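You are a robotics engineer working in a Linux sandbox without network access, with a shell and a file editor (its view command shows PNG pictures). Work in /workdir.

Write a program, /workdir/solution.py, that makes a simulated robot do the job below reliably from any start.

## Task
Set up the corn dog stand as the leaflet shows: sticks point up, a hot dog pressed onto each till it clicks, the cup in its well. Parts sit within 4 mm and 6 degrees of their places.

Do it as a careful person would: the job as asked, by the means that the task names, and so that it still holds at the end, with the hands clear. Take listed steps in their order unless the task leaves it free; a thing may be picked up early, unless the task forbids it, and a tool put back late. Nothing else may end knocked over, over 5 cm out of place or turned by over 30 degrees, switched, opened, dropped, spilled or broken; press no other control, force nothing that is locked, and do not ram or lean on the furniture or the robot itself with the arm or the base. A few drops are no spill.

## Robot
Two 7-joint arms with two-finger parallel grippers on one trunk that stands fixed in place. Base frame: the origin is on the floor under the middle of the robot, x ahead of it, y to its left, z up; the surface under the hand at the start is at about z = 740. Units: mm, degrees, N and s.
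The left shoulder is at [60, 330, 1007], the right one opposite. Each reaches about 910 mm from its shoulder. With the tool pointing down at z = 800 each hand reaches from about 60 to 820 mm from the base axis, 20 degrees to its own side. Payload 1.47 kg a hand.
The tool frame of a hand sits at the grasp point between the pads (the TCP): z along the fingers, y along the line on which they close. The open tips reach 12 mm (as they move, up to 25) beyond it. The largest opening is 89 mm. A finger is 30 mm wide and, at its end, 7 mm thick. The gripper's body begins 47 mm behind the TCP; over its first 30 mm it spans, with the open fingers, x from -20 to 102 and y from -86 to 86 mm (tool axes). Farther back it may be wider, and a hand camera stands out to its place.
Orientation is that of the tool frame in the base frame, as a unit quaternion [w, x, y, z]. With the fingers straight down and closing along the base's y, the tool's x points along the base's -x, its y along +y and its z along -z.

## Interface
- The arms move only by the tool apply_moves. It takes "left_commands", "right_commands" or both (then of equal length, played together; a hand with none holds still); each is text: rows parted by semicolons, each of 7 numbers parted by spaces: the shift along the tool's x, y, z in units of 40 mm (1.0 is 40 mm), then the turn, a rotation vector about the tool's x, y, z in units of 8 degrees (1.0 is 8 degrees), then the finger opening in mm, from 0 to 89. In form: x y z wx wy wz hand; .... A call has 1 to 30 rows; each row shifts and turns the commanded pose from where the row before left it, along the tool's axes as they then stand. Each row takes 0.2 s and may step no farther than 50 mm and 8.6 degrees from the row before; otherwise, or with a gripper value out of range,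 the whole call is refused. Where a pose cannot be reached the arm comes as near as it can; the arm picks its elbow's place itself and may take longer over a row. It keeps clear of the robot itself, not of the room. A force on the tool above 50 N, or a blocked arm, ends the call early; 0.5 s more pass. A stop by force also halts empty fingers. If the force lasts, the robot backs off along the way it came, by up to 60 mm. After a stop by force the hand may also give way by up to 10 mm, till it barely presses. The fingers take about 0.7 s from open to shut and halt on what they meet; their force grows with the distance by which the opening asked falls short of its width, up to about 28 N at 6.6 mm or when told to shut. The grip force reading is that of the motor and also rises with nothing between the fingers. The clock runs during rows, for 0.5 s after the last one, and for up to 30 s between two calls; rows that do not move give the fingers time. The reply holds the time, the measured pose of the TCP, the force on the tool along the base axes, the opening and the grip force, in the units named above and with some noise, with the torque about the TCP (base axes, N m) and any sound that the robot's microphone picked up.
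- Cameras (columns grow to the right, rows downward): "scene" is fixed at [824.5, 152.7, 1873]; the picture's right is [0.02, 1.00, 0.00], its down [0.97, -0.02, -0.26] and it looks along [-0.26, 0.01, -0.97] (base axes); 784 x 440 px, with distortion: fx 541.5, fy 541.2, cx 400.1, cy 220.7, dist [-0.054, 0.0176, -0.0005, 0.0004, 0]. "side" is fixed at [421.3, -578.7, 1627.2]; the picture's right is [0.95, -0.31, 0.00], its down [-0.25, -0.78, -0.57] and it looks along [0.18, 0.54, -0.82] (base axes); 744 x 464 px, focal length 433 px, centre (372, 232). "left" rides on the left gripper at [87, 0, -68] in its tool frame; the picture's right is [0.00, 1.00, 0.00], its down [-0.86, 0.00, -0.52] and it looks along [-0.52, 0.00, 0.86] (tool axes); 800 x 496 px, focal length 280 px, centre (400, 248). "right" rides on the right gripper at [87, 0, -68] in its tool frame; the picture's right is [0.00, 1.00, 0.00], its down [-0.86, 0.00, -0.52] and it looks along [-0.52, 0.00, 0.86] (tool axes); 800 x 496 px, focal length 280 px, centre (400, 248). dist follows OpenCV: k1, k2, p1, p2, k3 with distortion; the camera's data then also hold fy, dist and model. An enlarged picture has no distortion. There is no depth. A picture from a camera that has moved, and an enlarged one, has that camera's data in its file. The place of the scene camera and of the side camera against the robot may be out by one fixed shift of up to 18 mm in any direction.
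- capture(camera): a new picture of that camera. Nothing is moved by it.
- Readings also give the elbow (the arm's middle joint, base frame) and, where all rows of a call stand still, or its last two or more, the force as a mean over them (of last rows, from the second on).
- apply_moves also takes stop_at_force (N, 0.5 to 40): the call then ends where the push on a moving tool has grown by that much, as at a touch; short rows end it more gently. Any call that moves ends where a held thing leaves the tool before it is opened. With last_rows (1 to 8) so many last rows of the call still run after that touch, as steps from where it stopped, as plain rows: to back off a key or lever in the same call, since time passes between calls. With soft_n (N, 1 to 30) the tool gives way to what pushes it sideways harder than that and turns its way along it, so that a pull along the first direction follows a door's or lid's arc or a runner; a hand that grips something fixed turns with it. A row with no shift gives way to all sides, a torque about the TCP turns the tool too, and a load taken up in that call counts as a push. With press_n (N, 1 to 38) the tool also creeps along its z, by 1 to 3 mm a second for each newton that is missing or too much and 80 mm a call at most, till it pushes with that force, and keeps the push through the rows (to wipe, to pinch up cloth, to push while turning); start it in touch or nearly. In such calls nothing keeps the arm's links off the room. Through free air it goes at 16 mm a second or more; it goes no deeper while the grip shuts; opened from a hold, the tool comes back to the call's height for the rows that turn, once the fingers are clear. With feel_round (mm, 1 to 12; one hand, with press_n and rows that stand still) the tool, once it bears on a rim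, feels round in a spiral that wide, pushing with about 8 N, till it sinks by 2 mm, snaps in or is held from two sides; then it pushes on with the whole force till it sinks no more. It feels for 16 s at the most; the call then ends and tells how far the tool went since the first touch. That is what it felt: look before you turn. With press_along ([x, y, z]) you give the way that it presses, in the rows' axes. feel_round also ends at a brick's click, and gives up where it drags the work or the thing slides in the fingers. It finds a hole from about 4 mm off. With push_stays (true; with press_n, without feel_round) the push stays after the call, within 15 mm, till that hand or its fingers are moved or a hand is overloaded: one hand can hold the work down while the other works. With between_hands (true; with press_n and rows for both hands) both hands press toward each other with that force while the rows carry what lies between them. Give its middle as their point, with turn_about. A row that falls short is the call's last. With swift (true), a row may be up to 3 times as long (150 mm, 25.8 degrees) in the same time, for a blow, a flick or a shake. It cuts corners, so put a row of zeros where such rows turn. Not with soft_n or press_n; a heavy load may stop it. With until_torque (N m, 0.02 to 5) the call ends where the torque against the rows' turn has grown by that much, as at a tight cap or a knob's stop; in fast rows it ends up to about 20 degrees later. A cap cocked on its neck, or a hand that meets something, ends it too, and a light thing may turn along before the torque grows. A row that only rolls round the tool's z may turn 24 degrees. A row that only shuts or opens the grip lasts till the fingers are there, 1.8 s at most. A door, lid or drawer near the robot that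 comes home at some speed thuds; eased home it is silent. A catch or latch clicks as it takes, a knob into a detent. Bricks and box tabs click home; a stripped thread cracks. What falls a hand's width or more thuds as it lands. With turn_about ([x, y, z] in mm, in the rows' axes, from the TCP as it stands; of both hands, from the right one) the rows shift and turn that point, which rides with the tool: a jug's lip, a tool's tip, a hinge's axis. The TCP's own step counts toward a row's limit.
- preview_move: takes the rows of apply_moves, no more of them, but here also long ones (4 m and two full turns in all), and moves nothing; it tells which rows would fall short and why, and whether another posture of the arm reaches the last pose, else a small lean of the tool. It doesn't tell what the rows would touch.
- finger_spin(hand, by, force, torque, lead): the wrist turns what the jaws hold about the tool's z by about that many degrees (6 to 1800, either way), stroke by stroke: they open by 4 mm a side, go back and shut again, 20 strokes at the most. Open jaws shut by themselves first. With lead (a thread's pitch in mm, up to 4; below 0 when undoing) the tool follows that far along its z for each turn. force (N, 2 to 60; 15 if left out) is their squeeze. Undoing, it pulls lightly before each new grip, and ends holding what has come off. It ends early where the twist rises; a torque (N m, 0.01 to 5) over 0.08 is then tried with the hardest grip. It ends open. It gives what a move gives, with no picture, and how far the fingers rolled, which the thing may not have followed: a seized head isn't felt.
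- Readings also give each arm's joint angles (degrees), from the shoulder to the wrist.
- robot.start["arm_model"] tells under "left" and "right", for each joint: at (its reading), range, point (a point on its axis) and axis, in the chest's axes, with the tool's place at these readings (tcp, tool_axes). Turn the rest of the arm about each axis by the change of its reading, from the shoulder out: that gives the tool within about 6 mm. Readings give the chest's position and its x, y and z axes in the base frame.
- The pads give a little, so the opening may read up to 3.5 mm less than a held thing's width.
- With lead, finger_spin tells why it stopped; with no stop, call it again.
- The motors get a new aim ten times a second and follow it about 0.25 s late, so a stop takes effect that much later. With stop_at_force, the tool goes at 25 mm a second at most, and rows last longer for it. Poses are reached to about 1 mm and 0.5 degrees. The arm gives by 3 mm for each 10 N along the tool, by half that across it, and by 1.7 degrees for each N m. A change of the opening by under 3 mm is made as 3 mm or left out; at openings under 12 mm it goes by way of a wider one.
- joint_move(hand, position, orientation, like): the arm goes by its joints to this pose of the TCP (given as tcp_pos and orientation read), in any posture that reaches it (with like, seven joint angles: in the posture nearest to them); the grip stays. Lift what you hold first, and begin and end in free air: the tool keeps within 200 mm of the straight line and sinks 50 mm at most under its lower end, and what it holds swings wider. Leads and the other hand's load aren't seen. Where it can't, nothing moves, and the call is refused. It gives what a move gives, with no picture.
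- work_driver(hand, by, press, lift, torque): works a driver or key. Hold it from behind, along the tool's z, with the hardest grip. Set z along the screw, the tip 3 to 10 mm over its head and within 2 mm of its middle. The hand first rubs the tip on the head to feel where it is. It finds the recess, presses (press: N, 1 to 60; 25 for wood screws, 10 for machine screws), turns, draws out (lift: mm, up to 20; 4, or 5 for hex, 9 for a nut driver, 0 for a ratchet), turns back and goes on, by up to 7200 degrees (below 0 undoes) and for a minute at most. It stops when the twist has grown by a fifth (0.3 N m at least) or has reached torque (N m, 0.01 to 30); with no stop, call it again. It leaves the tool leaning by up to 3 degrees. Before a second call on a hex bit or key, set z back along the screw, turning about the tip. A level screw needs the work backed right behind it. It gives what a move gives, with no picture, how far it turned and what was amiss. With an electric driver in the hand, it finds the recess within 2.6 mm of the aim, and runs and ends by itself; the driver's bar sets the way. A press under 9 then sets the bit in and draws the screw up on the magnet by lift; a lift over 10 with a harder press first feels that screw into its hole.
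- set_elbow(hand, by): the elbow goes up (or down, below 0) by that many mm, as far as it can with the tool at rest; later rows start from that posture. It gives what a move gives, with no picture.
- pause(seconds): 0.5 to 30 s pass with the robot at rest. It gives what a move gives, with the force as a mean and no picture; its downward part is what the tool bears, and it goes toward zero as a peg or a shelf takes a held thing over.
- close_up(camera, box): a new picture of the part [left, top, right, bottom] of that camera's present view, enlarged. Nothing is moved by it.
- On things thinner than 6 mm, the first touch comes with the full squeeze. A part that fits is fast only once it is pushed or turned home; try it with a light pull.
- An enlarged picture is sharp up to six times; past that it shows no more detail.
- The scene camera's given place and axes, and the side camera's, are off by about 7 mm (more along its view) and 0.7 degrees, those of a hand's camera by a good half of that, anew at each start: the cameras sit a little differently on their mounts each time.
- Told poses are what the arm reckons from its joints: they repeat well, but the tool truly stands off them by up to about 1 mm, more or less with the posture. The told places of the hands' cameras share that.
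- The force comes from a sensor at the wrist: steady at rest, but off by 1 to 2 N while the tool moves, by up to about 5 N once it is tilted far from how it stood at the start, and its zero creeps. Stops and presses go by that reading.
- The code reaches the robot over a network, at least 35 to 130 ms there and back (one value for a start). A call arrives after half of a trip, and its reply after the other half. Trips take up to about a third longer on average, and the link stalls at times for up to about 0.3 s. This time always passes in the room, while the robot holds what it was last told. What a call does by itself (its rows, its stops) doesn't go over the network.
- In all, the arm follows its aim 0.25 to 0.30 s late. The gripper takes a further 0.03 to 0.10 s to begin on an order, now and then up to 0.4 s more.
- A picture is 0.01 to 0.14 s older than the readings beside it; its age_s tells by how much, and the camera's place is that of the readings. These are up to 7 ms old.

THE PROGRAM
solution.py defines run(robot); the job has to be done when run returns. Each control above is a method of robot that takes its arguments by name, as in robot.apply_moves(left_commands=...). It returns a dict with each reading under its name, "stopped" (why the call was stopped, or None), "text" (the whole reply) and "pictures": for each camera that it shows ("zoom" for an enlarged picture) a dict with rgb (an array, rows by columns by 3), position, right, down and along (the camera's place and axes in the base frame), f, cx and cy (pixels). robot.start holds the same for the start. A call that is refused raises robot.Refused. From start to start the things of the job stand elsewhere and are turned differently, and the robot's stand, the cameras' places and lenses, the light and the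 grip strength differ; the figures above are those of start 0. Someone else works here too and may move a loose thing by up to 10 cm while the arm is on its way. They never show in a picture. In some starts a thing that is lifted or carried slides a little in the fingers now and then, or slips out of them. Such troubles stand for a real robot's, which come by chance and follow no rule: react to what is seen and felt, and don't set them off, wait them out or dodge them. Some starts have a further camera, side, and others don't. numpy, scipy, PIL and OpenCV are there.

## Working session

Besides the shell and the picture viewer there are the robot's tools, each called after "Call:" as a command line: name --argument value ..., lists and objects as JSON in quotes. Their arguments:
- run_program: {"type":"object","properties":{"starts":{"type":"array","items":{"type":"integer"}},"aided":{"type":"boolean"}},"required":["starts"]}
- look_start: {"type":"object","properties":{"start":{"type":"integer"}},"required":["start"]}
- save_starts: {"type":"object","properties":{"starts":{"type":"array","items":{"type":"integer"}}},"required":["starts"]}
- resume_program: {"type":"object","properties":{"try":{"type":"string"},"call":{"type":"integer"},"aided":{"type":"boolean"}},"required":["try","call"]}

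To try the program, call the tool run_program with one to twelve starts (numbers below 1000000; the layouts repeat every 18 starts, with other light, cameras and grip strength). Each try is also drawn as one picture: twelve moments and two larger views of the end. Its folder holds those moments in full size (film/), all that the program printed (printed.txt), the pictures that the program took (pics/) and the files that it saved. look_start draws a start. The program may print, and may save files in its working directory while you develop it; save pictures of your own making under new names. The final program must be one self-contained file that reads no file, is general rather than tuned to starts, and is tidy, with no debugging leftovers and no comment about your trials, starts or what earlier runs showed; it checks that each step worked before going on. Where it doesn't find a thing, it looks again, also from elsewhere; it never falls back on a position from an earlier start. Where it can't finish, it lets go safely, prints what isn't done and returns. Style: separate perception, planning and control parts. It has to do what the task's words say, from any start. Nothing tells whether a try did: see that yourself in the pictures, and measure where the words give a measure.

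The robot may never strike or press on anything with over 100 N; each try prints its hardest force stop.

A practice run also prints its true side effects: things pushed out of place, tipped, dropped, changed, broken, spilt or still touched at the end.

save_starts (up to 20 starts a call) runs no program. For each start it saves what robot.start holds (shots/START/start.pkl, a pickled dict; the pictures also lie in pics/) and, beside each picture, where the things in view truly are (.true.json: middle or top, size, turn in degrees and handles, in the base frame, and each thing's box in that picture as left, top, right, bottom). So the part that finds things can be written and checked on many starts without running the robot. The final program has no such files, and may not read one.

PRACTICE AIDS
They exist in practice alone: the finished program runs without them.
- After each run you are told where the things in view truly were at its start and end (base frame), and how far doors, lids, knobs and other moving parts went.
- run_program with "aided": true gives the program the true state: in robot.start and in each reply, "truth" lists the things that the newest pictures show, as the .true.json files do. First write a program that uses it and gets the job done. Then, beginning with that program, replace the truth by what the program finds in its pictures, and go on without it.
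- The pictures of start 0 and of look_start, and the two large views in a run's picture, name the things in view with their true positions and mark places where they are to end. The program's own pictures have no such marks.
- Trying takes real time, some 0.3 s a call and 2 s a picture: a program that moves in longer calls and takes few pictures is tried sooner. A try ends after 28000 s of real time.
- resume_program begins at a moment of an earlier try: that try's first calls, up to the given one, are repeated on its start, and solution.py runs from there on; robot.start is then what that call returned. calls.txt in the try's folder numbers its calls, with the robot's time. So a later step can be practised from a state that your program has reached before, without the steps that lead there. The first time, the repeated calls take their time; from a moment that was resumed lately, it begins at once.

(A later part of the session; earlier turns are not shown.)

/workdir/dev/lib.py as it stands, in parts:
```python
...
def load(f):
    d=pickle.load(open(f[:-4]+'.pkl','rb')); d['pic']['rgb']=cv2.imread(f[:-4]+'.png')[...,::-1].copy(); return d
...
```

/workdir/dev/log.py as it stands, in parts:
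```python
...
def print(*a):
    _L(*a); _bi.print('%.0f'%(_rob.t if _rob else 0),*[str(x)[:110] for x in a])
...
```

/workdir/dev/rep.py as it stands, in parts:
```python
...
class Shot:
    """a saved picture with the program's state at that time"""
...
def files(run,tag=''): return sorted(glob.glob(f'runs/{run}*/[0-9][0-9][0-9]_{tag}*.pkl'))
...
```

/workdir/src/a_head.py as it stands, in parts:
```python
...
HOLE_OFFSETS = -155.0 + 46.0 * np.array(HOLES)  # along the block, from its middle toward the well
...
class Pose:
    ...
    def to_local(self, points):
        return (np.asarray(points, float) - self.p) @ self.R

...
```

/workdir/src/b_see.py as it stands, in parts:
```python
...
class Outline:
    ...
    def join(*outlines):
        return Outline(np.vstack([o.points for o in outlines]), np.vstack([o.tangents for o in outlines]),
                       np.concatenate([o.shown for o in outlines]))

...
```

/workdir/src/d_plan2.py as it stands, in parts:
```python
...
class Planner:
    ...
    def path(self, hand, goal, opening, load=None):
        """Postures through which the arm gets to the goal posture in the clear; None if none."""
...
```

Call:
run_program --starts '[18,21,22,25,26,27,29,31,32,33,34,35]' --aided true

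```text
start 18: the program ran to its end; ended at 655 s after 379 calls; force stops 0; side effects: none; picture: runs/015_start18/film.png
truly, at the start (base frame, mm): skewer block middle [615.0, 90.0, 758.0], turned -15.0 degrees; pointed stick middle [577.0, 349.0, 761.0], turned 170.0 degrees; pointed stick middle [619.0, 342.0, 761.0], turned 170.0 degrees; pointed stick middle [661.0, 334.0, 761.0], turned 170.0 degrees; pointed stick middle [703.0, 326.0, 761.0], turned 170.0 degrees; pointed stick middle [746.0, 318.0, 761.0], turned 170.0 degrees; pointed stick middle [788.0, 310.0, 761.0], turned 170.0 degrees; dipping cup middle [485.0, -142.0, 805.0], turned 123.0 degrees; hot dog middle [466.0, -344.0, 760.0], turned -165.0 degrees; hot dog middle [508.0, -334.0, 760.0], turned -165.0 degrees; hot dog middle [550.0, -325.0, 760.0], turned -165.0 degrees; hot dog middle [592.0, -315.0, 760.0], turned -165.0 degrees; hot dog middle [633.0, -306.0, 760.0], turned -165.0 degrees; hot dog middle [675.0, -296.0, 760.0], turned -165.0 degrees; ribbed board middle [571.0, -320.0, 750.0], turned -77.0 degrees; stick rest middle [682.0, 330.0, 751.0], turned -101.0 degrees
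truly, at the end (base frame, mm): skewer block middle [615.0, 90.0, 758.0], turned -15.0 degrees; pointed stick middle [689.0, 71.0, 821.0], turned -76.0 degrees; pointed stick middle [643.0, 80.0, 821.0], turned -83.0 degrees; pointed stick middle [599.0, 92.0, 821.0], turned -83.0 degrees; pointed stick middle [552.0, 106.0, 821.0], turned -86.0 degrees; pointed stick middle [508.0, 119.0, 821.0], turned -90.0 degrees; pointed stick middle [465.0, 131.0, 821.0], turned -91.0 degrees; dipping cup middle [485.0, -142.0, 805.0], turned 123.0 degrees; hot dog middle [692.0, 72.0, 895.0], turned 13.0 degrees; hot dog middle [643.0, 77.0, 895.0], turned 32.0 degrees; hot dog middle [599.0, 89.0, 895.0], turned 24.0 degrees; hot dog middle [550.0, 105.0, 895.0], turned 4.0 degrees; hot dog middle [506.0, 118.0, 895.0], turned 4.0 degrees; hot dog middle [464.0, 130.0, 895.0], turned 14.0 degrees; muffin middle [475.0, -830.0, 756.0], turned -40.0 degrees; muffin middle [560.0, -820.0, 756.0], turned 10.0 degrees
462 stand [3.7 4.7 4.  4.5 4.1 4.6] 12
562 Setback: the cup isn't where it was.
581 Setback: the cup isn't where it was.
598 Setback: the cup isn't where it was.
616 Setback: the cup isn't where it was.
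635 Setback: the cup isn't where it was.
652 Setback: the cup isn't where it was.
652 Not finished: a step failed again and again. Not set in: 0 stick(s), 0 hot dog(s), 1 cup(s); not pressed home:

start 21: the program ran to its end; ended at 679 s after 392 calls; force stops 0; side effects: none; picture: runs/015_start21/film.png
truly, at the start (base frame, mm): skewer block middle [469.0, -47.0, 758.0], turned -121.0 degrees; pointed stick middle [423.0, 311.0, 761.0], turned 158.0 degrees; pointed stick middle [463.0, 295.0, 761.0], turned 158.0 degrees; pointed stick middle [503.0, 278.0, 761.0], turned 158.0 degrees; pointed stick middle [543.0, 262.0, 761.0], turned 158.0 degrees; pointed stick middle [583.0, 246.0, 761.0], turned 158.0 degrees; pointed stick middle [622.0, 230.0, 761.0], turned 158.0 degrees; dipping cup middle [667.0, -65.0, 805.0], turned -75.0 degrees; hot dog middle [428.0, -387.0, 760.0], turned -162.0 degrees; hot dog middle [470.0, -375.0, 760.0], turned -162.0 degrees; hot dog middle [511.0, -363.0, 760.0], turned -162.0 degrees; hot dog middle [553.0, -352.0, 760.0], turned -162.0 degrees; hot dog middle [594.0, -340.0, 760.0], turned -162.0 degrees; hot dog middle [635.0, -328.0, 760.0], turned -162.0 degrees; ribbed board middle [532.0, -358.0, 750.0], turned -74.0 degrees; stick rest middle [523.0, 270.0, 751.0], turned -112.0 degrees
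truly, at the end (base frame, mm): skewer block middle [469.0, -47.0, 758.0], turned -121.0 degrees; pointed stick middle [428.0, -110.0, 821.0], turned -67.0 degrees; pointed stick middle [453.0, -72.0, 821.0], turned -61.0 degrees; pointed stick middle [476.0, -32.0, 821.0], turned -52.0 degrees; pointed stick middle [548.0, 84.0, 821.0], turned -114.0 degrees; pointed stick middle [501.0, 6.0, 821.0], turned -54.0 degrees; pointed stick middle [527.0, 44.0, 821.0], turned -24.0 degrees; dipping cup middle [667.0, -65.0, 805.0], turned -75.0 degrees; hot dog middle [545.0, 83.0, 895.0], turned 15.0 degrees; hot dog middle [528.0, 42.0, 895.0], turned 107.0 degrees; hot dog middle [500.0, 5.0, 895.0], turned -19.0 degrees; hot dog middle [474.0, -32.0, 895.0], turned -23.0 degrees; hot dog middle [452.0, -72.0, 895.0], turned -21.0 degrees; hot dog middle [425.0, -109.0, 895.0], turned -23.0 degrees; muffin middle [375.0, -930.0, 756.0], turned -40.0 degrees
204 stand [] 4
488 stand [5.3 4.  4.9 4.3 3.7 2.5] 12
580 Setback: the cup isn't where it was.
604 Setback: the cup isn't where it was.
623 Setback: the cup isn't where it was.
640 Setback: the cup isn't where it was.
657 Setback: the cup isn't where it was.
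solution.py:1346: RuntimeWarning: invalid value encountered in arcsin
  pitch = max(np.radians(lean) - np.arcsin(-load.axis[2]), 0.0)
676 Setback: the cup isn't where it was.
676 Not finished: a step failed again and again. Not set in: 0 stick(s), 0 hot dog(s), 1 cup(s); not pressed home:

start 22: the program ran to its end; ended at 1191 s after 695 calls; force stops 0; side effects: none; picture: runs/015_start22/film.png
truly, at the start (base frame, mm): skewer block middle [652.0, 105.0, 758.0], turned 2.0 degrees; pointed stick middle [581.0, 371.0, 761.0], turned -173.0 degrees; pointed stick middle [624.0, 376.0, 761.0], turned -173.0 degrees; pointed stick middle [667.0, 381.0, 761.0], turned -173.0 degrees; pointed stick middle [710.0, 386.0, 761.0], turned -173.0 degrees; pointed stick middle [752.0, 391.0, 761.0], turned -173.0 degrees; pointed stick middle [795.0, 396.0, 761.0], turned -173.0 degrees; dipping cup middle [767.0, -48.0, 805.0], turned 85.0 degrees; hot dog middle [487.0, -195.0, 760.0], turned -173.0 degrees; hot dog middle [530.0, -192.0, 760.0], turned -173.0 degrees; hot dog middle [573.0, -188.0, 760.0], turned -173.0 degrees; hot dog middle [616.0, -185.0, 760.0], turned -173.0 degrees; hot dog middle [659.0, -181.0, 760.0], turned -173.0 degrees; hot dog middle [702.0, -178.0, 760.0], turned -173.0 degrees; ribbed board middle [594.0, -186.0, 750.0], turned -85.0 degrees; stick rest middle [688.0, 383.0, 751.0], turned -83.0 degrees
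truly, at the end (base frame, mm): skewer block middle [652.0, 105.0, 758.0], turned 2.0 degrees; pointed stick middle [728.0, 105.0, 821.0], turned -67.0 degrees; pointed stick middle [682.0, 104.0, 821.0], turned -67.0 degrees; pointed stick middle [634.0, 102.0, 821.0], turned -69.0 degrees; pointed stick middle [590.0, 101.0, 821.0], turned -73.0 degrees; pointed stick middle [541.0, 100.0, 821.0], turned -65.0 degrees; pointed stick middle [498.0, 100.0, 821.0], turned -96.0 degrees; dipping cup middle [520.0, -42.0, 805.0], turned 157.0 degrees; hot dog middle [728.0, 103.0, 895.0], turned 61.0 degrees; hot dog middle [682.0, 101.0, 895.0], turned 11.0 degrees; hot dog middle [633.0, 100.0, 895.0], turned 22.0 degrees; hot dog middle [590.0, 98.0, 895.0], turned 33.0 degrees; hot dog middle [538.0, 100.0, 895.0], turned -42.0 degrees; hot dog middle [500.0, 100.0, 895.0], turned -18.0 degrees; muffin middle [525.0, -830.0, 756.0], turned -40.0 degrees
398 Setback: the hot dog isn't in the fingers.
500 stand [3.8 5.4 5.1 5.1 5.2 4.9] 12
solution.py:1346: RuntimeWarning: invalid value encountered in arcsin
  pitch = max(np.radians(lean) - np.arcsin(-load.axis[2]), 0.0)
677 Setback: the cup can't be taken so that it can be set in.
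773 Setback: the cup can't be taken so that it can be set in.
885 Setback: the cup can't be taken so that it can be set in.
994 Setback: the cup can't be taken so that it can be set in.
1090 Setback: the cup can't be taken so that it can be set in.
1189 Setback: the cup can't be taken so that it can be set in.
1189 Not finished: a step failed again and again. Not set in: 0 stick(s), 0 hot dog(s), 1 cup(s); not pressed home:

start 25: the program ran to its end; ended at 699 s after 409 calls; force stops 0; side effects: none; picture: runs/015_start25/film.png
truly, at the start (base frame, mm): skewer block middle [609.0, 57.0, 758.0], turned -4.0 degrees; pointed stick middle [590.0, 352.0, 761.0], turned 165.0 degrees; pointed stick middle [632.0, 341.0, 761.0], turned 165.0 degrees; pointed stick middle [673.0, 330.0, 761.0], turned 165.0 degrees; pointed stick middle [715.0, 319.0, 761.0], turned 165.0 degrees; pointed stick middle [756.0, 308.0, 761.0], turned 165.0 degrees; pointed stick middle [798.0, 297.0, 761.0], turned 165.0 degrees; dipping cup middle [673.0, -94.0, 805.0], turned -27.0 degrees; hot dog middle [549.0, -392.0, 760.0], turned -162.0 degrees; hot dog middle [590.0, -380.0, 760.0], turned -162.0 degrees; hot dog middle [631.0, -368.0, 760.0], turned -162.0 degrees; hot dog middle [673.0, -356.0, 760.0], turned -162.0 degrees; hot dog middle [714.0, -345.0, 760.0], turned -162.0 degrees; hot dog middle [755.0, -333.0, 760.0], turned -162.0 degrees; ribbed board middle [652.0, -362.0, 750.0], turned -74.0 degrees
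truly, at the end (base frame, mm): skewer block middle [609.0, 57.0, 758.0], turned -4.0 degrees; pointed stick middle [684.0, 50.0, 821.0], turned -71.0 degrees; pointed stick middle [636.0, 56.0, 821.0], turned -87.0 degrees; pointed stick middle [591.0, 57.0, 821.0], turned -83.0 degrees; pointed stick middle [544.0, 62.0, 821.0], turned -86.0 degrees; pointed stick middle [499.0, 65.0, 821.0], turned -95.0 degrees; pointed stick middle [453.0, 69.0, 821.0], turned 70.0 degrees; dipping cup middle [673.0, -94.0, 805.0], turned -27.0 degrees; hot dog middle [685.0, 47.0, 895.0], turned -26.0 degrees; hot dog middle [633.0, 57.0, 895.0], turned 13.0 degrees; hot dog middle [589.0, 55.0, 895.0], turned -34.0 degrees; hot dog middle [541.0, 63.0, 895.0], turned -44.0 degrees; hot dog middle [498.0, 67.0, 895.0], turned -57.0 degrees; hot dog middle [452.0, 70.0, 895.0], turned -33.0 degrees; muffin middle [475.0, -880.0, 756.0], turned -40.0 degrees
474 stand [4.2 4.6 4.7 4.4 4.8 5.2] 12
solution.py:1346: RuntimeWarning: invalid value encountered in arcsin
  pitch = max(np.radians(lean) - np.arcsin(-load.axis[2]), 0.0)
574 Setback: the cup isn't where it was.
599 Setback: the cup isn't where it was.
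622 Setback: the cup isn't where it was.
646 Setback: the cup isn't where it was.
669 Setback: the cup isn't where it was.
693 Setback: the cup isn't where it was.
693 Not finished: a step failed again and again. Not set in: 0 stick(s), 0 hot dog(s), 1 cup(s); not pressed home:

start 26: the program ran to its end; ended at 165 s after 110 calls; force stops 0; side effects: none; picture: runs/015_start26/film.png
truly, at the start (base frame, mm): skewer block middle [518.0, 67.0, 758.0], turned -93.0 degrees; pointed stick middle [366.0, 457.0, 761.0], turned 149.0 degrees; pointed stick middle [403.0, 435.0, 761.0], turned 149.0 degrees; pointed stick middle [440.0, 413.0, 761.0], turned 149.0 degrees; pointed stick middle [476.0, 391.0, 761.0], turned 149.0 degrees; pointed stick middle [513.0, 369.0, 761.0], turned 149.0 degrees; pointed stick middle [550.0, 346.0, 761.0], turned 149.0 degrees; dipping cup middle [372.0, -84.0, 805.0], turned -100.0 degrees; hot dog middle [484.0, -295.0, 760.0], turned -159.0 degrees; hot dog middle [525.0, -281.0, 760.0], turned -159.0 degrees; hot dog middle [566.0, -268.0, 760.0], turned -159.0 degrees; hot dog middle [607.0, -254.0, 760.0], turned -159.0 degrees; hot dog middle [648.0, -241.0, 760.0], turned -159.0 degrees; hot dog middle [689.0, -227.0, 760.0], turned -159.0 degrees; stick rest middle [458.0, 402.0, 751.0], turned -121.0 degrees; ribbed board middle [586.0, -261.0, 750.0], turned -72.0 degrees
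truly, at the end (base frame, mm): skewer block middle [518.0, 67.0, 758.0], turned -93.0 degrees; pointed stick middle [366.0, 457.0, 761.0], turned 149.0 degrees; pointed stick middle [403.0, 435.0, 761.0], turned 149.0 degrees; pointed stick middle [440.0, 413.0, 761.0], turned 149.0 degrees; pointed stick middle [476.0, 391.0, 761.0], turned 149.0 degrees; pointed stick middle [513.0, 369.0, 761.0], turned 149.0 degrees; pointed stick middle [550.0, 346.0, 761.0], turned 149.0 degrees; dipping cup middle [372.0, -84.0, 805.0], turned -100.0 degrees; hot dog middle [484.0, -295.0, 760.0], turned -159.0 degrees; hot dog middle [525.0, -281.0, 760.0], turned -159.0 degrees; hot dog middle [566.0, -268.0, 760.0], turned -159.0 degrees; hot dog middle [607.0, -254.0, 760.0], turned -159.0 degrees; hot dog middle [648.0, -241.0, 760.0], turned -159.0 degrees; hot dog middle [689.0, -227.0, 760.0], turned -159.0 degrees; muffin middle [375.0, -780.0, 756.0], turned -40.0 degrees; muffin middle [460.0, -770.0, 756.0], turned 10.0 degrees
98 Setback: the left arm can't go that way (it found no way there; nothing moved).
111 Setback: the left arm can't go that way (it found no way there; nothing moved).
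123 Setback: the left arm can't go that way (it found no way there; nothing moved).
136 Setback: the left arm can't go that way (it found no way there; nothing moved).
148 Setback: the left arm can't go that way (it found no way there; nothing moved).
160 Setback: the left arm can't go that way (it found no way there; nothing moved).
160 Not finished: a step failed again and again. Not set in: 6 stick(s), 6 hot dog(s), 1 cup(s); not pressed home:

start 27: the program ran to its end; ended at 685 s after 417 calls; force stops 0; side effects: none; picture: runs/015_start27/film.png
truly, at the start (base frame, mm): skewer block middle [620.0, -51.0, 758.0], turned 33.0 degrees; pointed stick middle [510.0, 199.0, 761.0], turned -158.0 degrees; pointed stick middle [550.0, 215.0, 761.0], turned -158.0 degrees; pointed stick middle [590.0, 231.0, 761.0], turned -158.0 degrees; pointed stick middle [630.0, 248.0, 761.0], turned -158.0 degrees; pointed stick middle [670.0, 264.0, 761.0], turned -158.0 degrees; pointed stick middle [709.0, 280.0, 761.0], turned -158.0 degrees; dipping cup middle [795.0, -381.0, 805.0], turned -39.0 degrees; hot dog middle [474.0, -402.0, 760.0], turned -165.0 degrees; hot dog middle [516.0, -392.0, 760.0], turned -165.0 degrees; hot dog middle [558.0, -383.0, 760.0], turned -165.0 degrees; hot dog middle [600.0, -373.0, 760.0], turned -165.0 degrees; hot dog middle [642.0, -364.0, 760.0], turned -165.0 degrees; hot dog middle [684.0, -355.0, 760.0], turned -165.0 degrees; ribbed board middle [579.0, -378.0, 750.0], turned -77.0 degrees; stick rest middle [610.0, 240.0, 751.0], turned -68.0 degrees
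truly, at the end (base frame, mm): skewer block middle [620.0, -51.0, 758.0], turned 33.0 degrees; pointed stick middle [682.0, -8.0, 821.0], turned -77.0 degrees; pointed stick middle [646.0, -37.0, 821.0], turned -27.0 degrees; pointed stick middle [607.0, -62.0, 821.0], turned -37.0 degrees; pointed stick middle [565.0, -84.0, 821.0], turned -35.0 degrees; pointed stick middle [528.0, -110.0, 821.0], turned -39.0 degrees; pointed stick middle [488.0, -136.0, 821.0], turned -53.0 degrees; dipping cup middle [500.0, 39.0, 805.0], turned 19.0 degrees; hot dog middle [681.0, -6.0, 895.0], turned 11.0 degrees; hot dog middle [647.0, -39.0, 895.0], turned -37.0 degrees; hot dog middle [608.0, -64.0, 895.0], turned -27.0 degrees; hot dog middle [564.0, -83.0, 895.0], turned -19.0 degrees; hot dog middle [529.0, -110.0, 895.0], turned -57.0 degrees; hot dog middle [486.0, -137.0, 895.0], turned -62.0 degrees
452 stand [2.  2.1 4.7 4.9 4.5 4.8] 12
solution.py:1346: RuntimeWarning: invalid value encountered in arcsin
  pitch = max(np.radians(lean) - np.arcsin(-load.axis[2]), 0.0)
574 Setback: the cup isn't where it was.
593 Setback: the cup isn't where it was.
622 Setback: the cup isn't where it was.
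641 Setback: the cup isn't where it was.
660 Setback: the cup isn't where it was.
681 Setback: the cup isn't where it was.
681 Not finished: a step failed again and again. Not set in: 0 stick(s), 0 hot dog(s), 1 cup(s); not pressed home:

start 29: the program ran to its end; ended at 644 s after 390 calls; force stops 0; side effects: none; picture: runs/015_start29/film.png
truly, at the start (base frame, mm): skewer block middle [504.0, -53.0, 758.0], turned 71.0 degrees; pointed stick middle [459.0, 279.0, 761.0], turned -174.0 degrees; pointed stick middle [502.0, 284.0, 761.0], turned -174.0 degrees; pointed stick middle [545.0, 288.0, 761.0], turned -174.0 degrees; pointed stick middle [587.0, 293.0, 761.0], turned -174.0 degrees; pointed stick middle [630.0, 298.0, 761.0], turned -174.0 degrees; pointed stick middle [673.0, 303.0, 761.0], turned -174.0 degrees; dipping cup middle [656.0, -39.0, 805.0], turned -93.0 degrees; hot dog middle [570.0, -348.0, 760.0], turned -180.0 degrees; hot dog middle [613.0, -349.0, 760.0], turned -180.0 degrees; hot dog middle [656.0, -351.0, 760.0], turned -180.0 degrees; hot dog middle [699.0, -352.0, 760.0], turned -180.0 degrees; hot dog middle [742.0, -354.0, 760.0], turned -180.0 degrees; hot dog middle [785.0, -355.0, 760.0], turned -180.0 degrees; muffin middle [425.0, -880.0, 756.0], turned -40.0 degrees; muffin middle [510.0, -870.0, 756.0], turned 10.0 degrees
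truly, at the end (base frame, mm): skewer block middle [504.0, -53.0, 758.0], turned 71.0 degrees; pointed stick middle [455.0, -201.0, 821.0], turned -114.0 degrees; pointed stick middle [471.0, -156.0, 821.0], turned -121.0 degrees; pointed stick middle [486.0, -112.0, 821.0], turned -124.0 degrees; pointed stick middle [497.0, -69.0, 821.0], turned -119.0 degrees; pointed stick middle [514.0, -24.0, 821.0], turned -117.0 degrees; pointed stick middle [530.0, 19.0, 821.0], turned -116.0 degrees; dipping cup middle [656.0, -39.0, 805.0], turned -93.0 degrees; hot dog middle [533.0, 20.0, 895.0], turned -16.0 degrees; hot dog middle [513.0, -21.0, 895.0], turned -8.0 degrees; hot dog middle [494.0, -69.0, 895.0], turned -10.0 degrees; hot dog middle [488.0, -111.0, 895.0], turned -17.0 degrees; hot dog middle [474.0, -155.0, 895.0], turned 128.0 degrees; hot dog middle [457.0, -203.0, 895.0], turned 115.0 degrees; muffin middle [425.0, -880.0, 756.0], turned -40.0 degrees; muffin middle [510.0, -870.0, 756.0], turned 10.0 degrees
444 stand [4.8 4.5 4.7 4.8 5.1 5.2] 12
solution.py:1346: RuntimeWarning: invalid value encountered in arcsin
  pitch = max(np.radians(lean) - np.arcsin(-load.axis[2]), 0.0)
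544 Setback: the cup isn't where it was.
562 Setback: the cup isn't where it was.
579 Setback: the cup isn't where it was.
596 Setback: the cup isn't where it was.
624 Setback: the cup isn't where it was.
641 Setback: the cup isn't where it was.
641 Not finished: a step failed again and again. Not set in: 0 stick(s), 0 hot dog(s), 1 cup(s); not pressed home:

start 31: the program ran to its end; ended at 662 s after 408 calls; force stops 0; side effects: none; picture: runs/015_start31/film.png
truly, at the start (base frame, mm): skewer block middle [531.0, 1.0, 758.0], turned -105.0 degrees; pointed stick middle [447.0, 317.0, 761.0], turned 179.0 degrees; pointed stick middle [490.0, 317.0, 761.0], turned 179.0 degrees; pointed stick middle [533.0, 316.0, 761.0], turned 179.0 degrees; pointed stick middle [576.0, 316.0, 761.0], turned 179.0 degrees; pointed stick middle [619.0, 315.0, 761.0], turned 179.0 degrees; pointed stick middle [662.0, 315.0, 761.0], turned 179.0 degrees; dipping cup middle [777.0, -210.0, 805.0], turned -133.0 degrees; hot dog middle [382.0, -278.0, 760.0], turned 180.0 degrees; hot dog middle [425.0, -280.0, 760.0], turned 180.0 degrees; hot dog middle [468.0, -282.0, 760.0], turned 180.0 degrees; hot dog middle [511.0, -284.0, 760.0], turned 180.0 degrees; hot dog middle [554.0, -285.0, 760.0], turned 180.0 degrees; hot dog middle [597.0, -287.0, 760.0], turned 180.0 degrees; ribbed board middle [490.0, -283.0, 750.0], turned -93.0 degrees; stick rest middle [555.0, 316.0, 751.0], turned -91.0 degrees
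truly, at the end (base frame, mm): skewer block middle [531.0, 1.0, 758.0], turned -105.0 degrees; pointed stick middle [511.0, -70.0, 821.0], turned -45.0 degrees; pointed stick middle [522.0, -26.0, 821.0], turned -107.0 degrees; pointed stick middle [534.0, 17.0, 821.0], turned -113.0 degrees; pointed stick middle [545.0, 62.0, 821.0], turned -109.0 degrees; pointed stick middle [561.0, 106.0, 821.0], turned -112.0 degrees; pointed stick middle [570.0, 153.0, 821.0], turned -114.0 degrees; dipping cup middle [777.0, -210.0, 805.0], turned -133.0 degrees; hot dog middle [569.0, 156.0, 895.0], turned 18.0 degrees; hot dog middle [563.0, 105.0, 895.0], turned 16.0 degrees; hot dog middle [543.0, 63.0, 895.0], turned -8.0 degrees; hot dog middle [531.0, 16.0, 895.0], turned -6.0 degrees; hot dog middle [520.0, -25.0, 895.0], turned -4.0 degrees; hot dog middle [509.0, -68.0, 895.0], turned -5.0 degrees; muffin middle [375.0, -830.0, 756.0], turned -40.0 degrees; muffin middle [460.0, -820.0, 756.0], turned 10.0 degrees
141 stand [] 2
178 stand [] 3
234 Setback: the stick isn't where it was.
496 stand [4.6 4.9 5.1 4.4 2.3 3.3] 12
582 Setback: the cup isn't where it was.
599 Setback: the cup isn't where it was.
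614 Setback: the cup isn't where it was.
631 Setback: the cup isn't where it was.
645 Setback: the cup isn't where it was.
659 Setback: the cup isn't where it was.
659 Not finished: a step failed again and again. Not set in: 0 stick(s), 0 hot dog(s), 1 cup(s); not pressed home:

start 32: the program ran to its end; ended at 718 s after 442 calls; force stops 0; side effects: none; picture: runs/015_start32/film.png
truly, at the start (base frame, mm): skewer block middle [593.0, -104.0, 758.0], turned -89.0 degrees; pointed stick middle [637.0, 171.0, 761.0], turned -176.0 degrees; pointed stick middle [680.0, 174.0, 761.0], turned -176.0 degrees; pointed stick middle [723.0, 177.0, 761.0], turned -176.0 degrees; pointed stick middle [766.0, 179.0, 761.0], turned -176.0 degrees; pointed stick middle [809.0, 182.0, 761.0], turned -176.0 degrees; pointed stick middle [852.0, 185.0, 761.0], turned -176.0 degrees; dipping cup middle [857.0, -226.0, 805.0], turned -169.0 degrees; hot dog middle [501.0, -409.0, 760.0], turned 177.0 degrees; hot dog middle [544.0, -413.0, 760.0], turned 177.0 degrees; hot dog middle [587.0, -417.0, 760.0], turned 177.0 degrees; hot dog middle [629.0, -421.0, 760.0], turned 177.0 degrees; hot dog middle [672.0, -425.0, 760.0], turned 177.0 degrees; hot dog middle [715.0, -428.0, 760.0], turned 177.0 degrees; ribbed board middle [608.0, -419.0, 750.0], turned -95.0 degrees
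truly, at the end (base frame, mm): skewer block middle [593.0, -104.0, 758.0], turned -89.0 degrees; pointed stick middle [594.0, -179.0, 821.0], turned -87.0 degrees; pointed stick middle [593.0, -135.0, 821.0], turned -93.0 degrees; pointed stick middle [593.0, -89.0, 821.0], turned -62.0 degrees; pointed stick middle [590.0, -42.0, 821.0], turned -53.0 degrees; pointed stick middle [589.0, 5.0, 821.0], turned -70.0 degrees; pointed stick middle [588.0, 49.0, 821.0], turned -81.0 degrees; dipping cup middle [857.0, -226.0, 805.0], turned -169.0 degrees; hot dog middle [587.0, 46.0, 895.0], turned 49.0 degrees; hot dog middle [586.0, 6.0, 895.0], turned 3.0 degrees; hot dog middle [587.0, -42.0, 895.0], turned 3.0 degrees; hot dog middle [593.0, -92.0, 895.0], turned 12.0 degrees; hot dog middle [592.0, -137.0, 895.0], turned 51.0 degrees; hot dog middle [592.0, -180.0, 895.0], turned 110.0 degrees
282 stand [] 6
501 stand [4.7 6.  4.5 2.2 4.2 3.8] 12
591 Setback: the cup isn't where it was.
617 Setback: the cup isn't where it was.
642 Setback: the cup isn't where it was.
665 Setback: the cup isn't where it was.
690 Setback: the cup isn't where it was.
714 Setback: the cup isn't where it was.
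714 Not finished: a step failed again and again. Not set in: 0 stick(s), 0 hot dog(s), 1 cup(s); not pressed home:

start 33: the program ran to its end; ended at 943 s after 566 calls; force stops 0; side effects: none; picture: runs/015_start33/film.png
truly, at the start (base frame, mm): skewer block middle [616.0, 3.0, 758.0], turned 66.0 degrees; pointed stick middle [550.0, 336.0, 761.0], turned 175.0 degrees; pointed stick middle [593.0, 332.0, 761.0], turned 175.0 degrees; pointed stick middle [635.0, 328.0, 761.0], turned 175.0 degrees; pointed stick middle [678.0, 324.0, 761.0], turned 175.0 degrees; pointed stick middle [721.0, 320.0, 761.0], turned 175.0 degrees; pointed stick middle [764.0, 316.0, 761.0], turned 175.0 degrees; dipping cup middle [805.0, 73.0, 805.0], turned -142.0 degrees; hot dog middle [587.0, -412.0, 760.0], turned -147.0 degrees; hot dog middle [624.0, -390.0, 760.0], turned -147.0 degrees; hot dog middle [661.0, -368.0, 760.0], turned -147.0 degrees; hot dog middle [698.0, -346.0, 760.0], turned -147.0 degrees; hot dog middle [735.0, -324.0, 760.0], turned -147.0 degrees; hot dog middle [772.0, -303.0, 760.0], turned -147.0 degrees; ribbed board middle [680.0, -357.0, 750.0], turned -60.0 degrees
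truly, at the end (base frame, mm): skewer block middle [617.0, 1.0, 758.0], turned 66.0 degrees; pointed stick middle [555.0, -140.0, 821.0], turned -93.0 degrees; pointed stick middle [573.0, -101.0, 821.0], turned -98.0 degrees; pointed stick middle [593.0, -57.0, 821.0], turned -91.0 degrees; pointed stick middle [610.0, -12.0, 821.0], turned -90.0 degrees; pointed stick middle [627.0, 27.0, 821.0], turned -95.0 degrees; pointed stick middle [648.0, 71.0, 821.0], turned -90.0 degrees; dipping cup middle [805.0, 73.0, 805.0], turned -142.0 degrees; hot dog middle [649.0, 73.0, 895.0], turned -24.0 degrees; hot dog middle [625.0, 25.0, 895.0], turned -14.0 degrees; hot dog middle [609.0, -9.0, 895.0], turned -4.0 degrees; hot dog middle [595.0, -58.0, 895.0], turned -15.0 degrees; hot dog middle [574.0, -103.0, 895.0], turned -157.0 degrees; hot dog middle [555.0, -139.0, 895.0], turned 72.0 degrees; muffin middle [525.0, -880.0, 756.0], turned -40.0 degrees
435 Setback: the hot dog doesn't go in.
462 stand [4.3 5.1] 8
635 Setback: the hot dog isn't on its stick.
648 stand [4.6 4.8 5.1 4.9] 10
775 stand [4.6 4.6 5.1 5.2 4.9 5.1] 12
848 Setback: the cup isn't where it was.
870 Setback: the cup isn't where it was.
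888 Setback: the cup isn't where it was.
906 Setback: the cup isn't where it was.
924 Setback: the cup isn't where it was.
940 Setback: the cup isn't where it was.
940 Not finished: a step failed again and again. Not set in: 0 stick(s), 0 hot dog(s), 1 cup(s); not pressed home:

start 34: the program ran to its end; ended at 653 s after 390 calls; force stops 0; side effects: none; picture: runs/015_start34/film.png
truly, at the start (base frame, mm): skewer block middle [604.0, 85.0, 758.0], turned 88.0 degrees; pointed stick middle [466.0, 363.0, 761.0], turned -162.0 degrees; pointed stick middle [507.0, 376.0, 761.0], turned -162.0 degrees; pointed stick middle [548.0, 389.0, 761.0], turned -162.0 degrees; pointed stick middle [589.0, 402.0, 761.0], turned -162.0 degrees; pointed stick middle [630.0, 415.0, 761.0], turned -162.0 degrees; pointed stick middle [671.0, 427.0, 761.0], turned -162.0 degrees; dipping cup middle [712.0, 91.0, 805.0], turned -176.0 degrees; hot dog middle [426.0, -186.0, 760.0], turned 175.0 degrees; hot dog middle [468.0, -191.0, 760.0], turned 175.0 degrees; hot dog middle [511.0, -196.0, 760.0], turned 175.0 degrees; hot dog middle [554.0, -202.0, 760.0], turned 175.0 degrees; hot dog middle [596.0, -207.0, 760.0], turned 175.0 degrees; hot dog middle [639.0, -212.0, 760.0], turned 175.0 degrees; ribbed board middle [532.0, -199.0, 750.0], turned -97.0 degrees; stick rest middle [568.0, 395.0, 751.0], turned -73.0 degrees
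truly, at the end (base frame, mm): skewer block middle [604.0, 85.0, 758.0], turned 88.0 degrees; pointed stick middle [599.0, -72.0, 821.0], turned -93.0 degrees; pointed stick middle [602.0, -25.0, 821.0], turned -94.0 degrees; pointed stick middle [603.0, 20.0, 821.0], turned -31.0 degrees; pointed stick middle [602.0, 68.0, 821.0], turned -89.0 degrees; pointed stick middle [604.0, 116.0, 821.0], turned -99.0 degrees; pointed stick middle [604.0, 159.0, 821.0], turned -98.0 degrees; dipping cup middle [712.0, 91.0, 805.0], turned -176.0 degrees; hot dog middle [602.0, 158.0, 895.0], turned 10.0 degrees; hot dog middle [603.0, 118.0, 895.0], turned 9.0 degrees; hot dog middle [599.0, 67.0, 895.0], turned 18.0 degrees; hot dog middle [603.0, 17.0, 895.0], turned 8.0 degrees; hot dog middle [603.0, -26.0, 895.0], turned 6.0 degrees; hot dog middle [597.0, -74.0, 895.0], turned 57.0 degrees; muffin middle [425.0, -780.0, 756.0], turned -40.0 degrees; muffin middle [510.0, -770.0, 756.0], turned 10.0 degrees
455 stand [2.9 4.4 3.9 4.7 5.  4.9] 12
solution.py:1346: RuntimeWarning: invalid value encountered in arcsin
  pitch = max(np.radians(lean) - np.arcsin(-load.axis[2]), 0.0)
548 Setback: the cup isn't where it was.
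571 Setback: the cup isn't where it was.
590 Setback: the cup isn't where it was.
610 Setback: the cup isn't where it was.
631 Setback: the cup isn't where it was.
650 Setback: the cup isn't where it was.
650 Not finished: a step failed again and again. Not set in: 0 stick(s), 0 hot dog(s), 1 cup(s); not pressed home:

start 35: the program ran to its end; ended at 606 s after 366 calls; force stops 0; side effects: none; picture: runs/015_start35/film.png
truly, at the start (base frame, mm): skewer block middle [463.0, -120.0, 758.0], turned -98.0 degrees; pointed stick middle [434.0, 214.0, 761.0], turned -179.0 degrees; pointed stick middle [477.0, 214.0, 761.0], turned -179.0 degrees; pointed stick middle [520.0, 214.0, 761.0], turned -179.0 degrees; pointed stick middle [563.0, 215.0, 761.0], turned -179.0 degrees; pointed stick middle [606.0, 215.0, 761.0], turned -179.0 degrees; pointed stick middle [649.0, 216.0, 761.0], turned -179.0 degrees; dipping cup middle [591.0, -187.0, 805.0], turned -31.0 degrees; hot dog middle [437.0, -395.0, 760.0], turned -178.0 degrees; hot dog middle [480.0, -395.0, 760.0], turned -178.0 degrees; hot dog middle [523.0, -395.0, 760.0], turned -178.0 degrees; hot dog middle [566.0, -395.0, 760.0], turned -178.0 degrees; hot dog middle [609.0, -395.0, 760.0], turned -178.0 degrees; hot dog middle [652.0, -395.0, 760.0], turned -178.0 degrees; ribbed board middle [545.0, -395.0, 750.0], turned -90.0 degrees; stick rest middle [541.0, 215.0, 751.0], turned -89.0 degrees
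truly, at the end (base frame, mm): skewer block middle [463.0, -120.0, 758.0], turned -98.0 degrees; pointed stick middle [452.0, -194.0, 821.0], turned -108.0 degrees; pointed stick middle [458.0, -150.0, 821.0], turned -119.0 degrees; pointed stick middle [463.0, -104.0, 821.0], turned -129.0 degrees; pointed stick middle [469.0, -57.0, 821.0], turned -124.0 degrees; pointed stick middle [476.0, -11.0, 821.0], turned -130.0 degrees; dipping cup middle [591.0, -187.0, 805.0], turned -31.0 degrees; hot dog middle [479.0, 34.0, 895.0], turned 9.0 degrees; hot dog middle [474.0, -10.0, 895.0], turned -16.0 degrees; hot dog middle [467.0, -56.0, 895.0], turned 12.0 degrees; hot dog middle [461.0, -105.0, 895.0], turned -9.0 degrees; hot dog middle [457.0, -151.0, 895.0], turned 123.0 degrees; hot dog middle [450.0, -193.0, 895.0], turned 116.0 degrees; ribbed board middle [546.0, -395.0, 750.0], turned -90.0 degrees
  return _methods._mean(a, axis=axis, dtype=dtype,
  ret = um.true_divide(
454 stand [4.7 4.4 4.4 2.7 1.4 1. ] 12
521 Setback: the cup isn't where it was.
solution.py:1346: RuntimeWarning: invalid value encountered in arcsin
  pitch = max(np.radians(lean) - np.arcsin(-load.axis[2]), 0.0)
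538 Setback: the cup isn't where it was.
554 Setback: the cup isn't where it was.
572 Setback: the cup isn't where it was.
586 Setback: the cup isn't where it was.
603 Setback: the cup isn't where it was.
603 Not finished: a step failed again and again. Not set in: 0 stick(s), 0 hot dog(s), 1 cup(s); not pressed home:
```

```bash
cd /workdir; n=$(grep -n "CHOOSE cup" runs/015_start18/log.txt | head -1 | cut -d: -f1); sed -n "$((n-32)),$((n+8))p" runs/015_start18/log.txt | cut -c1-190; grep -h "measure_cup" runs/015_start{18,21,29}/log.txt | head -12 | cut -c1-170
```

```text
  311  511.6 fingers<straighten     r [551.9  95.4 911.1] F [-1.2  0.1  0.5] w 20.8 1.3  
  312  512.4 straighten<do          r [554.4  94.1 911. ] F [-1.2  0.2  0.2] w 20.8 1.6  
  313  513.2 straighten<do          r [555.4  93.4 911.1] F [-0.9  0.1  0.2] w 20.8 1.5  
  314  514.1 straighten<do          r [555.   92.3 910.8] F [-1.   0.5  0.3] w 20.8 1.7  
  315  515.3 fingers<straighten     r [554.8  92.3 910.8] F [-1.1  0.4  0.5] w 29.6 0.2  
  316  517.0 straighten<do          r [559.6  40.8 930.2] F [-1.   0.6  0.7] w 29.6 0.1  
  317  518.6 J approach_hot_dog<straighten r [525.   -6.9 970. ] F [-1.3  0.3  0.1] w 29.6 0.0  
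  318  519.9 J approach_hot_dog<straighten r [497.3  61.4 932.4] F [-0.8  0.6  0.5] w 29.6 0.0  
  319        PIC 076_approach_hot_dog right
        . measure_block [614.9  89.7 776.4] -15.5 | 1.00  
  320  523.1 straighten<do          r [510.4 113.2 914.4] F [-1.   0.3  0.5] w 29.6 0.0  
  321  524.5 fingers<straighten     r [510.4 113.2 914.6] F [-0.9  0.2  0.7] w 21.6 4.1  
  322  525.4 straighten<do          r [507.9 109.1 914.7] F [-1.   0.2  0.3] w 21.6 3.9  
  323  526.2 straighten<do          r [507.  109.3 914.5] F [-0.8  0.3  0.3] w 21.6 3.5  
  324  527.1 straighten<do          r [507.2 109.2 914.5] F [-0.8  0.5  0.5] w 21.6 4.9  
  325  528.3 fingers<straighten     r [507.1 109.3 914.6] F [-0.6  0.5  0.4] w 30.4 0.0  
  326  530.0 straighten<do          r [493.4  59.1 932.6] F [-0.9  0.4  0.4] w 30.4 0.1  
  327  531.5 J approach_hot_dog<straighten r [492.8  59.7 992.9] F [-1.   0.   0.6] w 30.4 0.1  
  328  533.9 J approach_hot_dog<straighten r [400.7 113.1 992.6] F [-0.3  0.1  0.6] w 30.4 0.0  
  329  535.0 J approach_hot_dog<straighten r [401.1 112.8 932.8] F [-0.7  0.1  0.4] w 30.4 0.0  
  330        PIC 077_approach_hot_dog right
        . measure_block [614.8  90.2 776.2] -15.4 | 0.98  
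  331  538.2 straighten<do          r [451.7 126.2 914.4] F [-0.7  0.5  0.3] w 30.4 0.1  
  332  539.5 fingers<straighten     r [451.6 126.2 914.5] F [-0.7  0.3  0.4] w 20.8 1.5  
  333  540.3 straighten<do          r [454.7 129.  915.1] F [-0.6 -0.1  0.4] w 20.8 1.5  
  334  541.2 straighten<do          r [455.7 128.  914.8] F [-1.1  0.2  2.1] w 20.8 1.6  
  335  542.0 straighten<do          r [454.6 129.  914.6] F [-0.8  0.4  2.5] w 20.8 1.6  
  336  543.3 fingers<straighten     r [454.5 128.8 913.7] F [-0.7  0.4  1. ] w 29.9 0.1  
  337  544.9 straighten<do          r [404.8 115.2 932. ] F [-0.7  0.2  0.3] w 29.9 0.0  
  338  548.7 J park<choose          r [345.9 100.5 984.1] F [-1.   0.7  0.4] w 29.9 0.2  
  339  550.9 J park<choose          r [ 675.6 -146.3 1134.4] F [-1.1  0.   0.7] w 29.9 0.1  
  340  553.8 J park<choose          r [ 340.9 -620.  1072. ] F [-0.1 -0.3  0.2] w 29.9 0.0  
== CHOOSE cup right [ 484.7 -142.   805.2] direct True cost 0.2 lean 20 foot [103.4  -0.   39.6] (5.2s)
  341  558.6 fingers<take           r [ 341.4 -620.1 1071.8] F [-0.3 -0.2  0.3] w 88.4 0.1  
  342  561.6 J take<fetch           r [ 483.7 -143.1  910.9] F [-0.7  0.4  0.4] w 88.4 0.1  
  343        PIC 078_take right
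        . measure_cup None 38/40 0/0 21/60 v[-0.1 -0.1  0.5  0.   0.  -0. ] 
Setback: the cup isn't where it was.
  344  564.9 J park<overviews       r [ 339.9 -620.4 1071.5] F [-0.3 -0.2  0.2] w 88.4 0.1  
  345        PIC 079_overviews scene
        . find_leaflet [ 828. -100.  740.] 0.0  
        . measure_cup cup mid [ 484.7 -142.   805.2] ax [ 0. -0. 57.] g1.00 err [-0.3  0.   0.2] tilt 0 74/74 11/11 53/60 v[ 3.8  3.   0.2  0.   0.  -0. ] 
        . measure_cup None 38/40 0/0 21/60 v[-0.1 -0.1  0.5  0.   0.  -0. ] 
        . measure_cup cup mid [ 485.  -141.5  805.4] ax [-0. -0. 57.] g1.00 err [0.  0.5 0.4] tilt 0 49/74 7/11 50/60 v[-1.4 -1.1  0.4  0.  -0.   0. ] 
        . measure_cup None 40/40 0/0 14/60 v[-0.4 -0.7  0.2 -0.  -0.  -0. ] 
        . measure_cup cup mid [ 484.9 -141.5  805.4] ax [-0. -0. 57.] g1.00 err [-0.1  0.5  0.4] tilt 0 47/74 7/11 49/60 v[ 0.4 -1.7  0.4  0.  -0.   0. ] 
        . measure_cup None 39/40 0/0 14/44 v[ 0.6 -0.8  0.9 -0.   0.  -0. ] 
        . measure_cup cup mid [ 485.3 -141.5  805.4] ax [-0. -0. 57.] g1.00 err [0.3 0.5 0.4] tilt 0 46/74 8/11 49/60 v[-1.1 -1.3  0.4 -0.  -0.   0. ] 
        . measure_cup None 40/40 0/0 19/60 v[-0.8 -0.5  0.8  0.   0.  -0. ] 
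        . measure_cup cup mid [ 485.1 -141.6  805.4] ax [ 0. -0. 57.] g1.00 err [0.1 0.4 0.4] tilt 0 48/74 8/11 47/60 v[ 0.5 -1.9  0.4  0.   0.   0. ] 
        . measure_cup None 40/40 0/0 17/60 v[-0.5 -0.6  0.3  0.  -0.  -0. ] 
        . measure_cup cup mid [ 485.3 -141.3  805.4] ax [-0. -0. 57.] g1.00 err [0.3 0.7 0.4] tilt 0 48/74 8/11 51/60 v[-1.1 -1.   0.4 -0.  -0.   0. ] 
        . measure_cup None 39/39 0/0 15/44 v[-0.1 -1.1  0.3 -0.   0.  -0. ] 
```

```bash
cd /workdir && cat > /tmp/off.py <<'EOF'
exec(open('/workdir/dev/rep.py').read())
import re
run=sys.argv[1]
F=files(run); 
log=open(glob.glob(f'runs/{run}*/log.txt')[0]).read().split('\n'); T={}; t=0
for l in log:
    m=re.match(r'\s+\d+\s+(\d+\.\d) ',l)
    if m: t=float(m.group(1))
    m=re.search(r'PIC (\S+)',l)
    if m: T[m.group(1)]=t
B=[Shot(run,f).scene.block for f in F if 'rods_on_tray' in f][1]
for f in F:
    d=pickle.load(open(f,'rb')); H=[t for t in d['truth'] or [] if t['name']=='hot dog' and 893<t['centre'][2]<898]
    if not H: continue
    o=['     -     ']*6
    for t in H:
        l=B.to_local(t['centre']); n=int(np.abs(l[0]-HOLE_OFFSETS).argmin()); o[n]='%5.1f %5.1f'%(l[0]-HOLE_OFFSETS[n],l[1])
    name=os.path.basename(f)[:-4]; print('%-18s %4.0f'%(name[:18],T[name]),'|'.join(o))
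EOF
OMP_NUM_THREADS=1 python /tmp/off.py 015_start18 | head -48
```

```text
050_take            293      -     |     -     |     -     |     -     |     -     |  3.5   5.4
051_take            299      -     |     -     |     -     |     -     |     -     |  3.5   5.4
052_bring_near      305      -     |     -     |     -     |     -     |     -     |  3.5   5.4
053_press_on        308      -     |     -     |     -     |     -     |     -     |  3.5   5.4
054_take            326      -     |     -     |     -     |     -     |  0.2  -0.2|  3.8   4.4
055_take            332      -     |     -     |     -     |     -     |  0.2  -0.2|  3.8   4.4
056_bring_near      337      -     |     -     |     -     |     -     |  0.2  -0.2|  3.8   4.4
057_press_on        339      -     |     -     |     -     |     -     |  0.2  -0.2|  3.8   4.4
058_take            358      -     |     -     |     -     |  2.4   4.1|  0.2  -0.2|  3.8   4.4
059_take            364      -     |     -     |     -     |  2.4   4.1|  0.2  -0.2|  3.8   4.4
060_bring_near      369      -     |     -     |     -     |  2.4   4.1|  0.2  -0.2|  3.8   4.4
061_press_on        372      -     |     -     |     -     |  2.4   4.1|  0.2  -0.2|  3.8   4.4
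062_take            391      -     |     -     | -1.8   1.4|  2.4   4.1|  0.4  -1.2|  3.8   4.4
063_take            396      -     |     -     | -1.8   1.4|  2.4   4.1|  0.4  -1.2|  3.8   4.4
064_bring_near      402      -     |     -     | -1.8   1.4|  2.4   4.1|  0.4  -1.2|  3.8   4.4
065_press_on        404      -     |     -     | -1.8   1.4|  2.4   4.1|  0.4  -1.2|  3.8   4.4
066_take            426      -     |  2.9   4.4| -2.8   1.2|  2.4   4.1|  0.7  -2.1|  3.8   4.4
067_take            431      -     |  2.9   4.4| -2.8   1.2|  2.4   4.1|  0.7  -2.1|  3.8   4.4
068_bring_near      438      -     |  2.9   4.4| -2.8   1.2|  2.4   4.1|  0.7  -2.1|  3.8   4.4
069_press_on        440      -     |  2.9   4.4| -2.8   1.2|  2.4   4.1|  0.7  -2.1|  3.8   4.4
070_examine_stand   458  -1.8  -3.7|  2.9   4.4| -3.7   0.9|  3.3   4.4|  0.0  -3.4|  3.8   4.4
071_examine_stand   462  -1.8  -3.7|  2.9   4.4| -3.7   0.9|  3.3   4.4|  0.0  -3.4|  3.8   4.4
072_approach_hot_d  472  -1.8  -3.7|  2.9   4.4| -3.7   0.9|  3.3   4.4|  0.0  -3.4|  3.8   4.4
073_approach_hot_d  482  -1.8  -3.7|  2.9   4.4| -4.0   1.9|  3.3   4.4|  0.0  -3.4|  4.0   3.4
074_approach_hot_d  494  -2.8  -4.0|  3.1   3.4| -4.0   1.9|  3.3   4.4| -0.5  -1.4|  4.0   3.4
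075_approach_hot_d  506  -3.1  -3.0|  3.1   3.4| -4.7   0.6|  1.4  -3.4| -0.5  -1.4|  3.8   4.4
076_approach_hot_d  520  -3.1  -3.0|  3.1   3.4| -1.7  -2.7|  1.4  -3.4|  1.2  -4.0|  3.8   4.4
077_approach_hot_d  535  -3.1  -3.0| -2.5  -2.4| -2.6  -3.0|  1.6  -4.4|  1.2  -4.0|  3.8   4.4
078_take            562  -1.4  -1.5| -3.7  -1.7| -3.9  -2.3|  1.6  -4.4|  1.2  -4.0|  3.8   4.4
079_overviews       565  -1.4  -1.5| -3.7  -1.7| -3.9  -2.3|  1.6  -4.4|  1.2  -4.0|  3.8   4.4
080_examine_cup     569  -1.4  -1.5| -3.7  -1.7| -3.9  -2.3|  1.6  -4.4|  1.2  -4.0|  3.8   4.4
081_take            581  -1.4  -1.5| -3.7  -1.7| -3.9  -2.3|  1.6  -4.4|  1.2  -4.0|  3.8   4.4
082_overviews       584  -1.4  -1.5| -3.7  -1.7| -3.9  -2.3|  1.6  -4.4|  1.2  -4.0|  3.8   4.4
083_examine_cup     587  -1.4  -1.5| -3.7  -1.7| -3.9  -2.3|  1.6  -4.4|  1.2  -4.0|  3.8   4.4
084_take            598  -1.4  -1.5| -3.7  -1.7| -3.9  -2.3|  1.6  -4.4|  1.2  -4.0|  3.8   4.4
085_overviews       601  -1.4  -1.5| -3.7  -1.7| -3.9  -2.3|  1.6  -4.4|  1.2  -4.0|  3.8   4.4
086_examine_cup     605  -1.4  -1.5| -3.7  -1.7| -3.9  -2.3|  1.6  -4.4|  1.2  -4.0|  3.8   4.4
087_take            616  -1.4  -1.5| -3.7  -1.7| -3.9  -2.3|  1.6  -4.4|  1.2  -4.0|  3.8   4.4
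088_overviews       620  -1.4  -1.5| -3.7  -1.7| -3.9  -2.3|  1.6  -4.4|  1.2  -4.0|  3.8   4.4
089_examine_cup     624  -1.4  -1.5| -3.7  -1.7| -3.9  -2.3|  1.6  -4.4|  1.2  -4.0|  3.8   4.4
090_take            635  -1.4  -1.5| -3.7  -1.7| -3.9  -2.3|  1.6  -4.4|  1.2  -4.0|  3.8   4.4
091_overviews       638  -1.4  -1.5| -3.7  -1.7| -3.9  -2.3|  1.6  -4.4|  1.2  -4.0|  3.8   4.4
092_examine_cup     642  -1.4  -1.5| -3.7  -1.7| -3.9  -2.3|  1.6  -4.4|  1.2  -4.0|  3.8   4.4
093_take            652  -1.4  -1.5| -3.7  -1.7| -3.9  -2.3|  1.6  -4.4|  1.2  -4.0|  3.8   4.4
```

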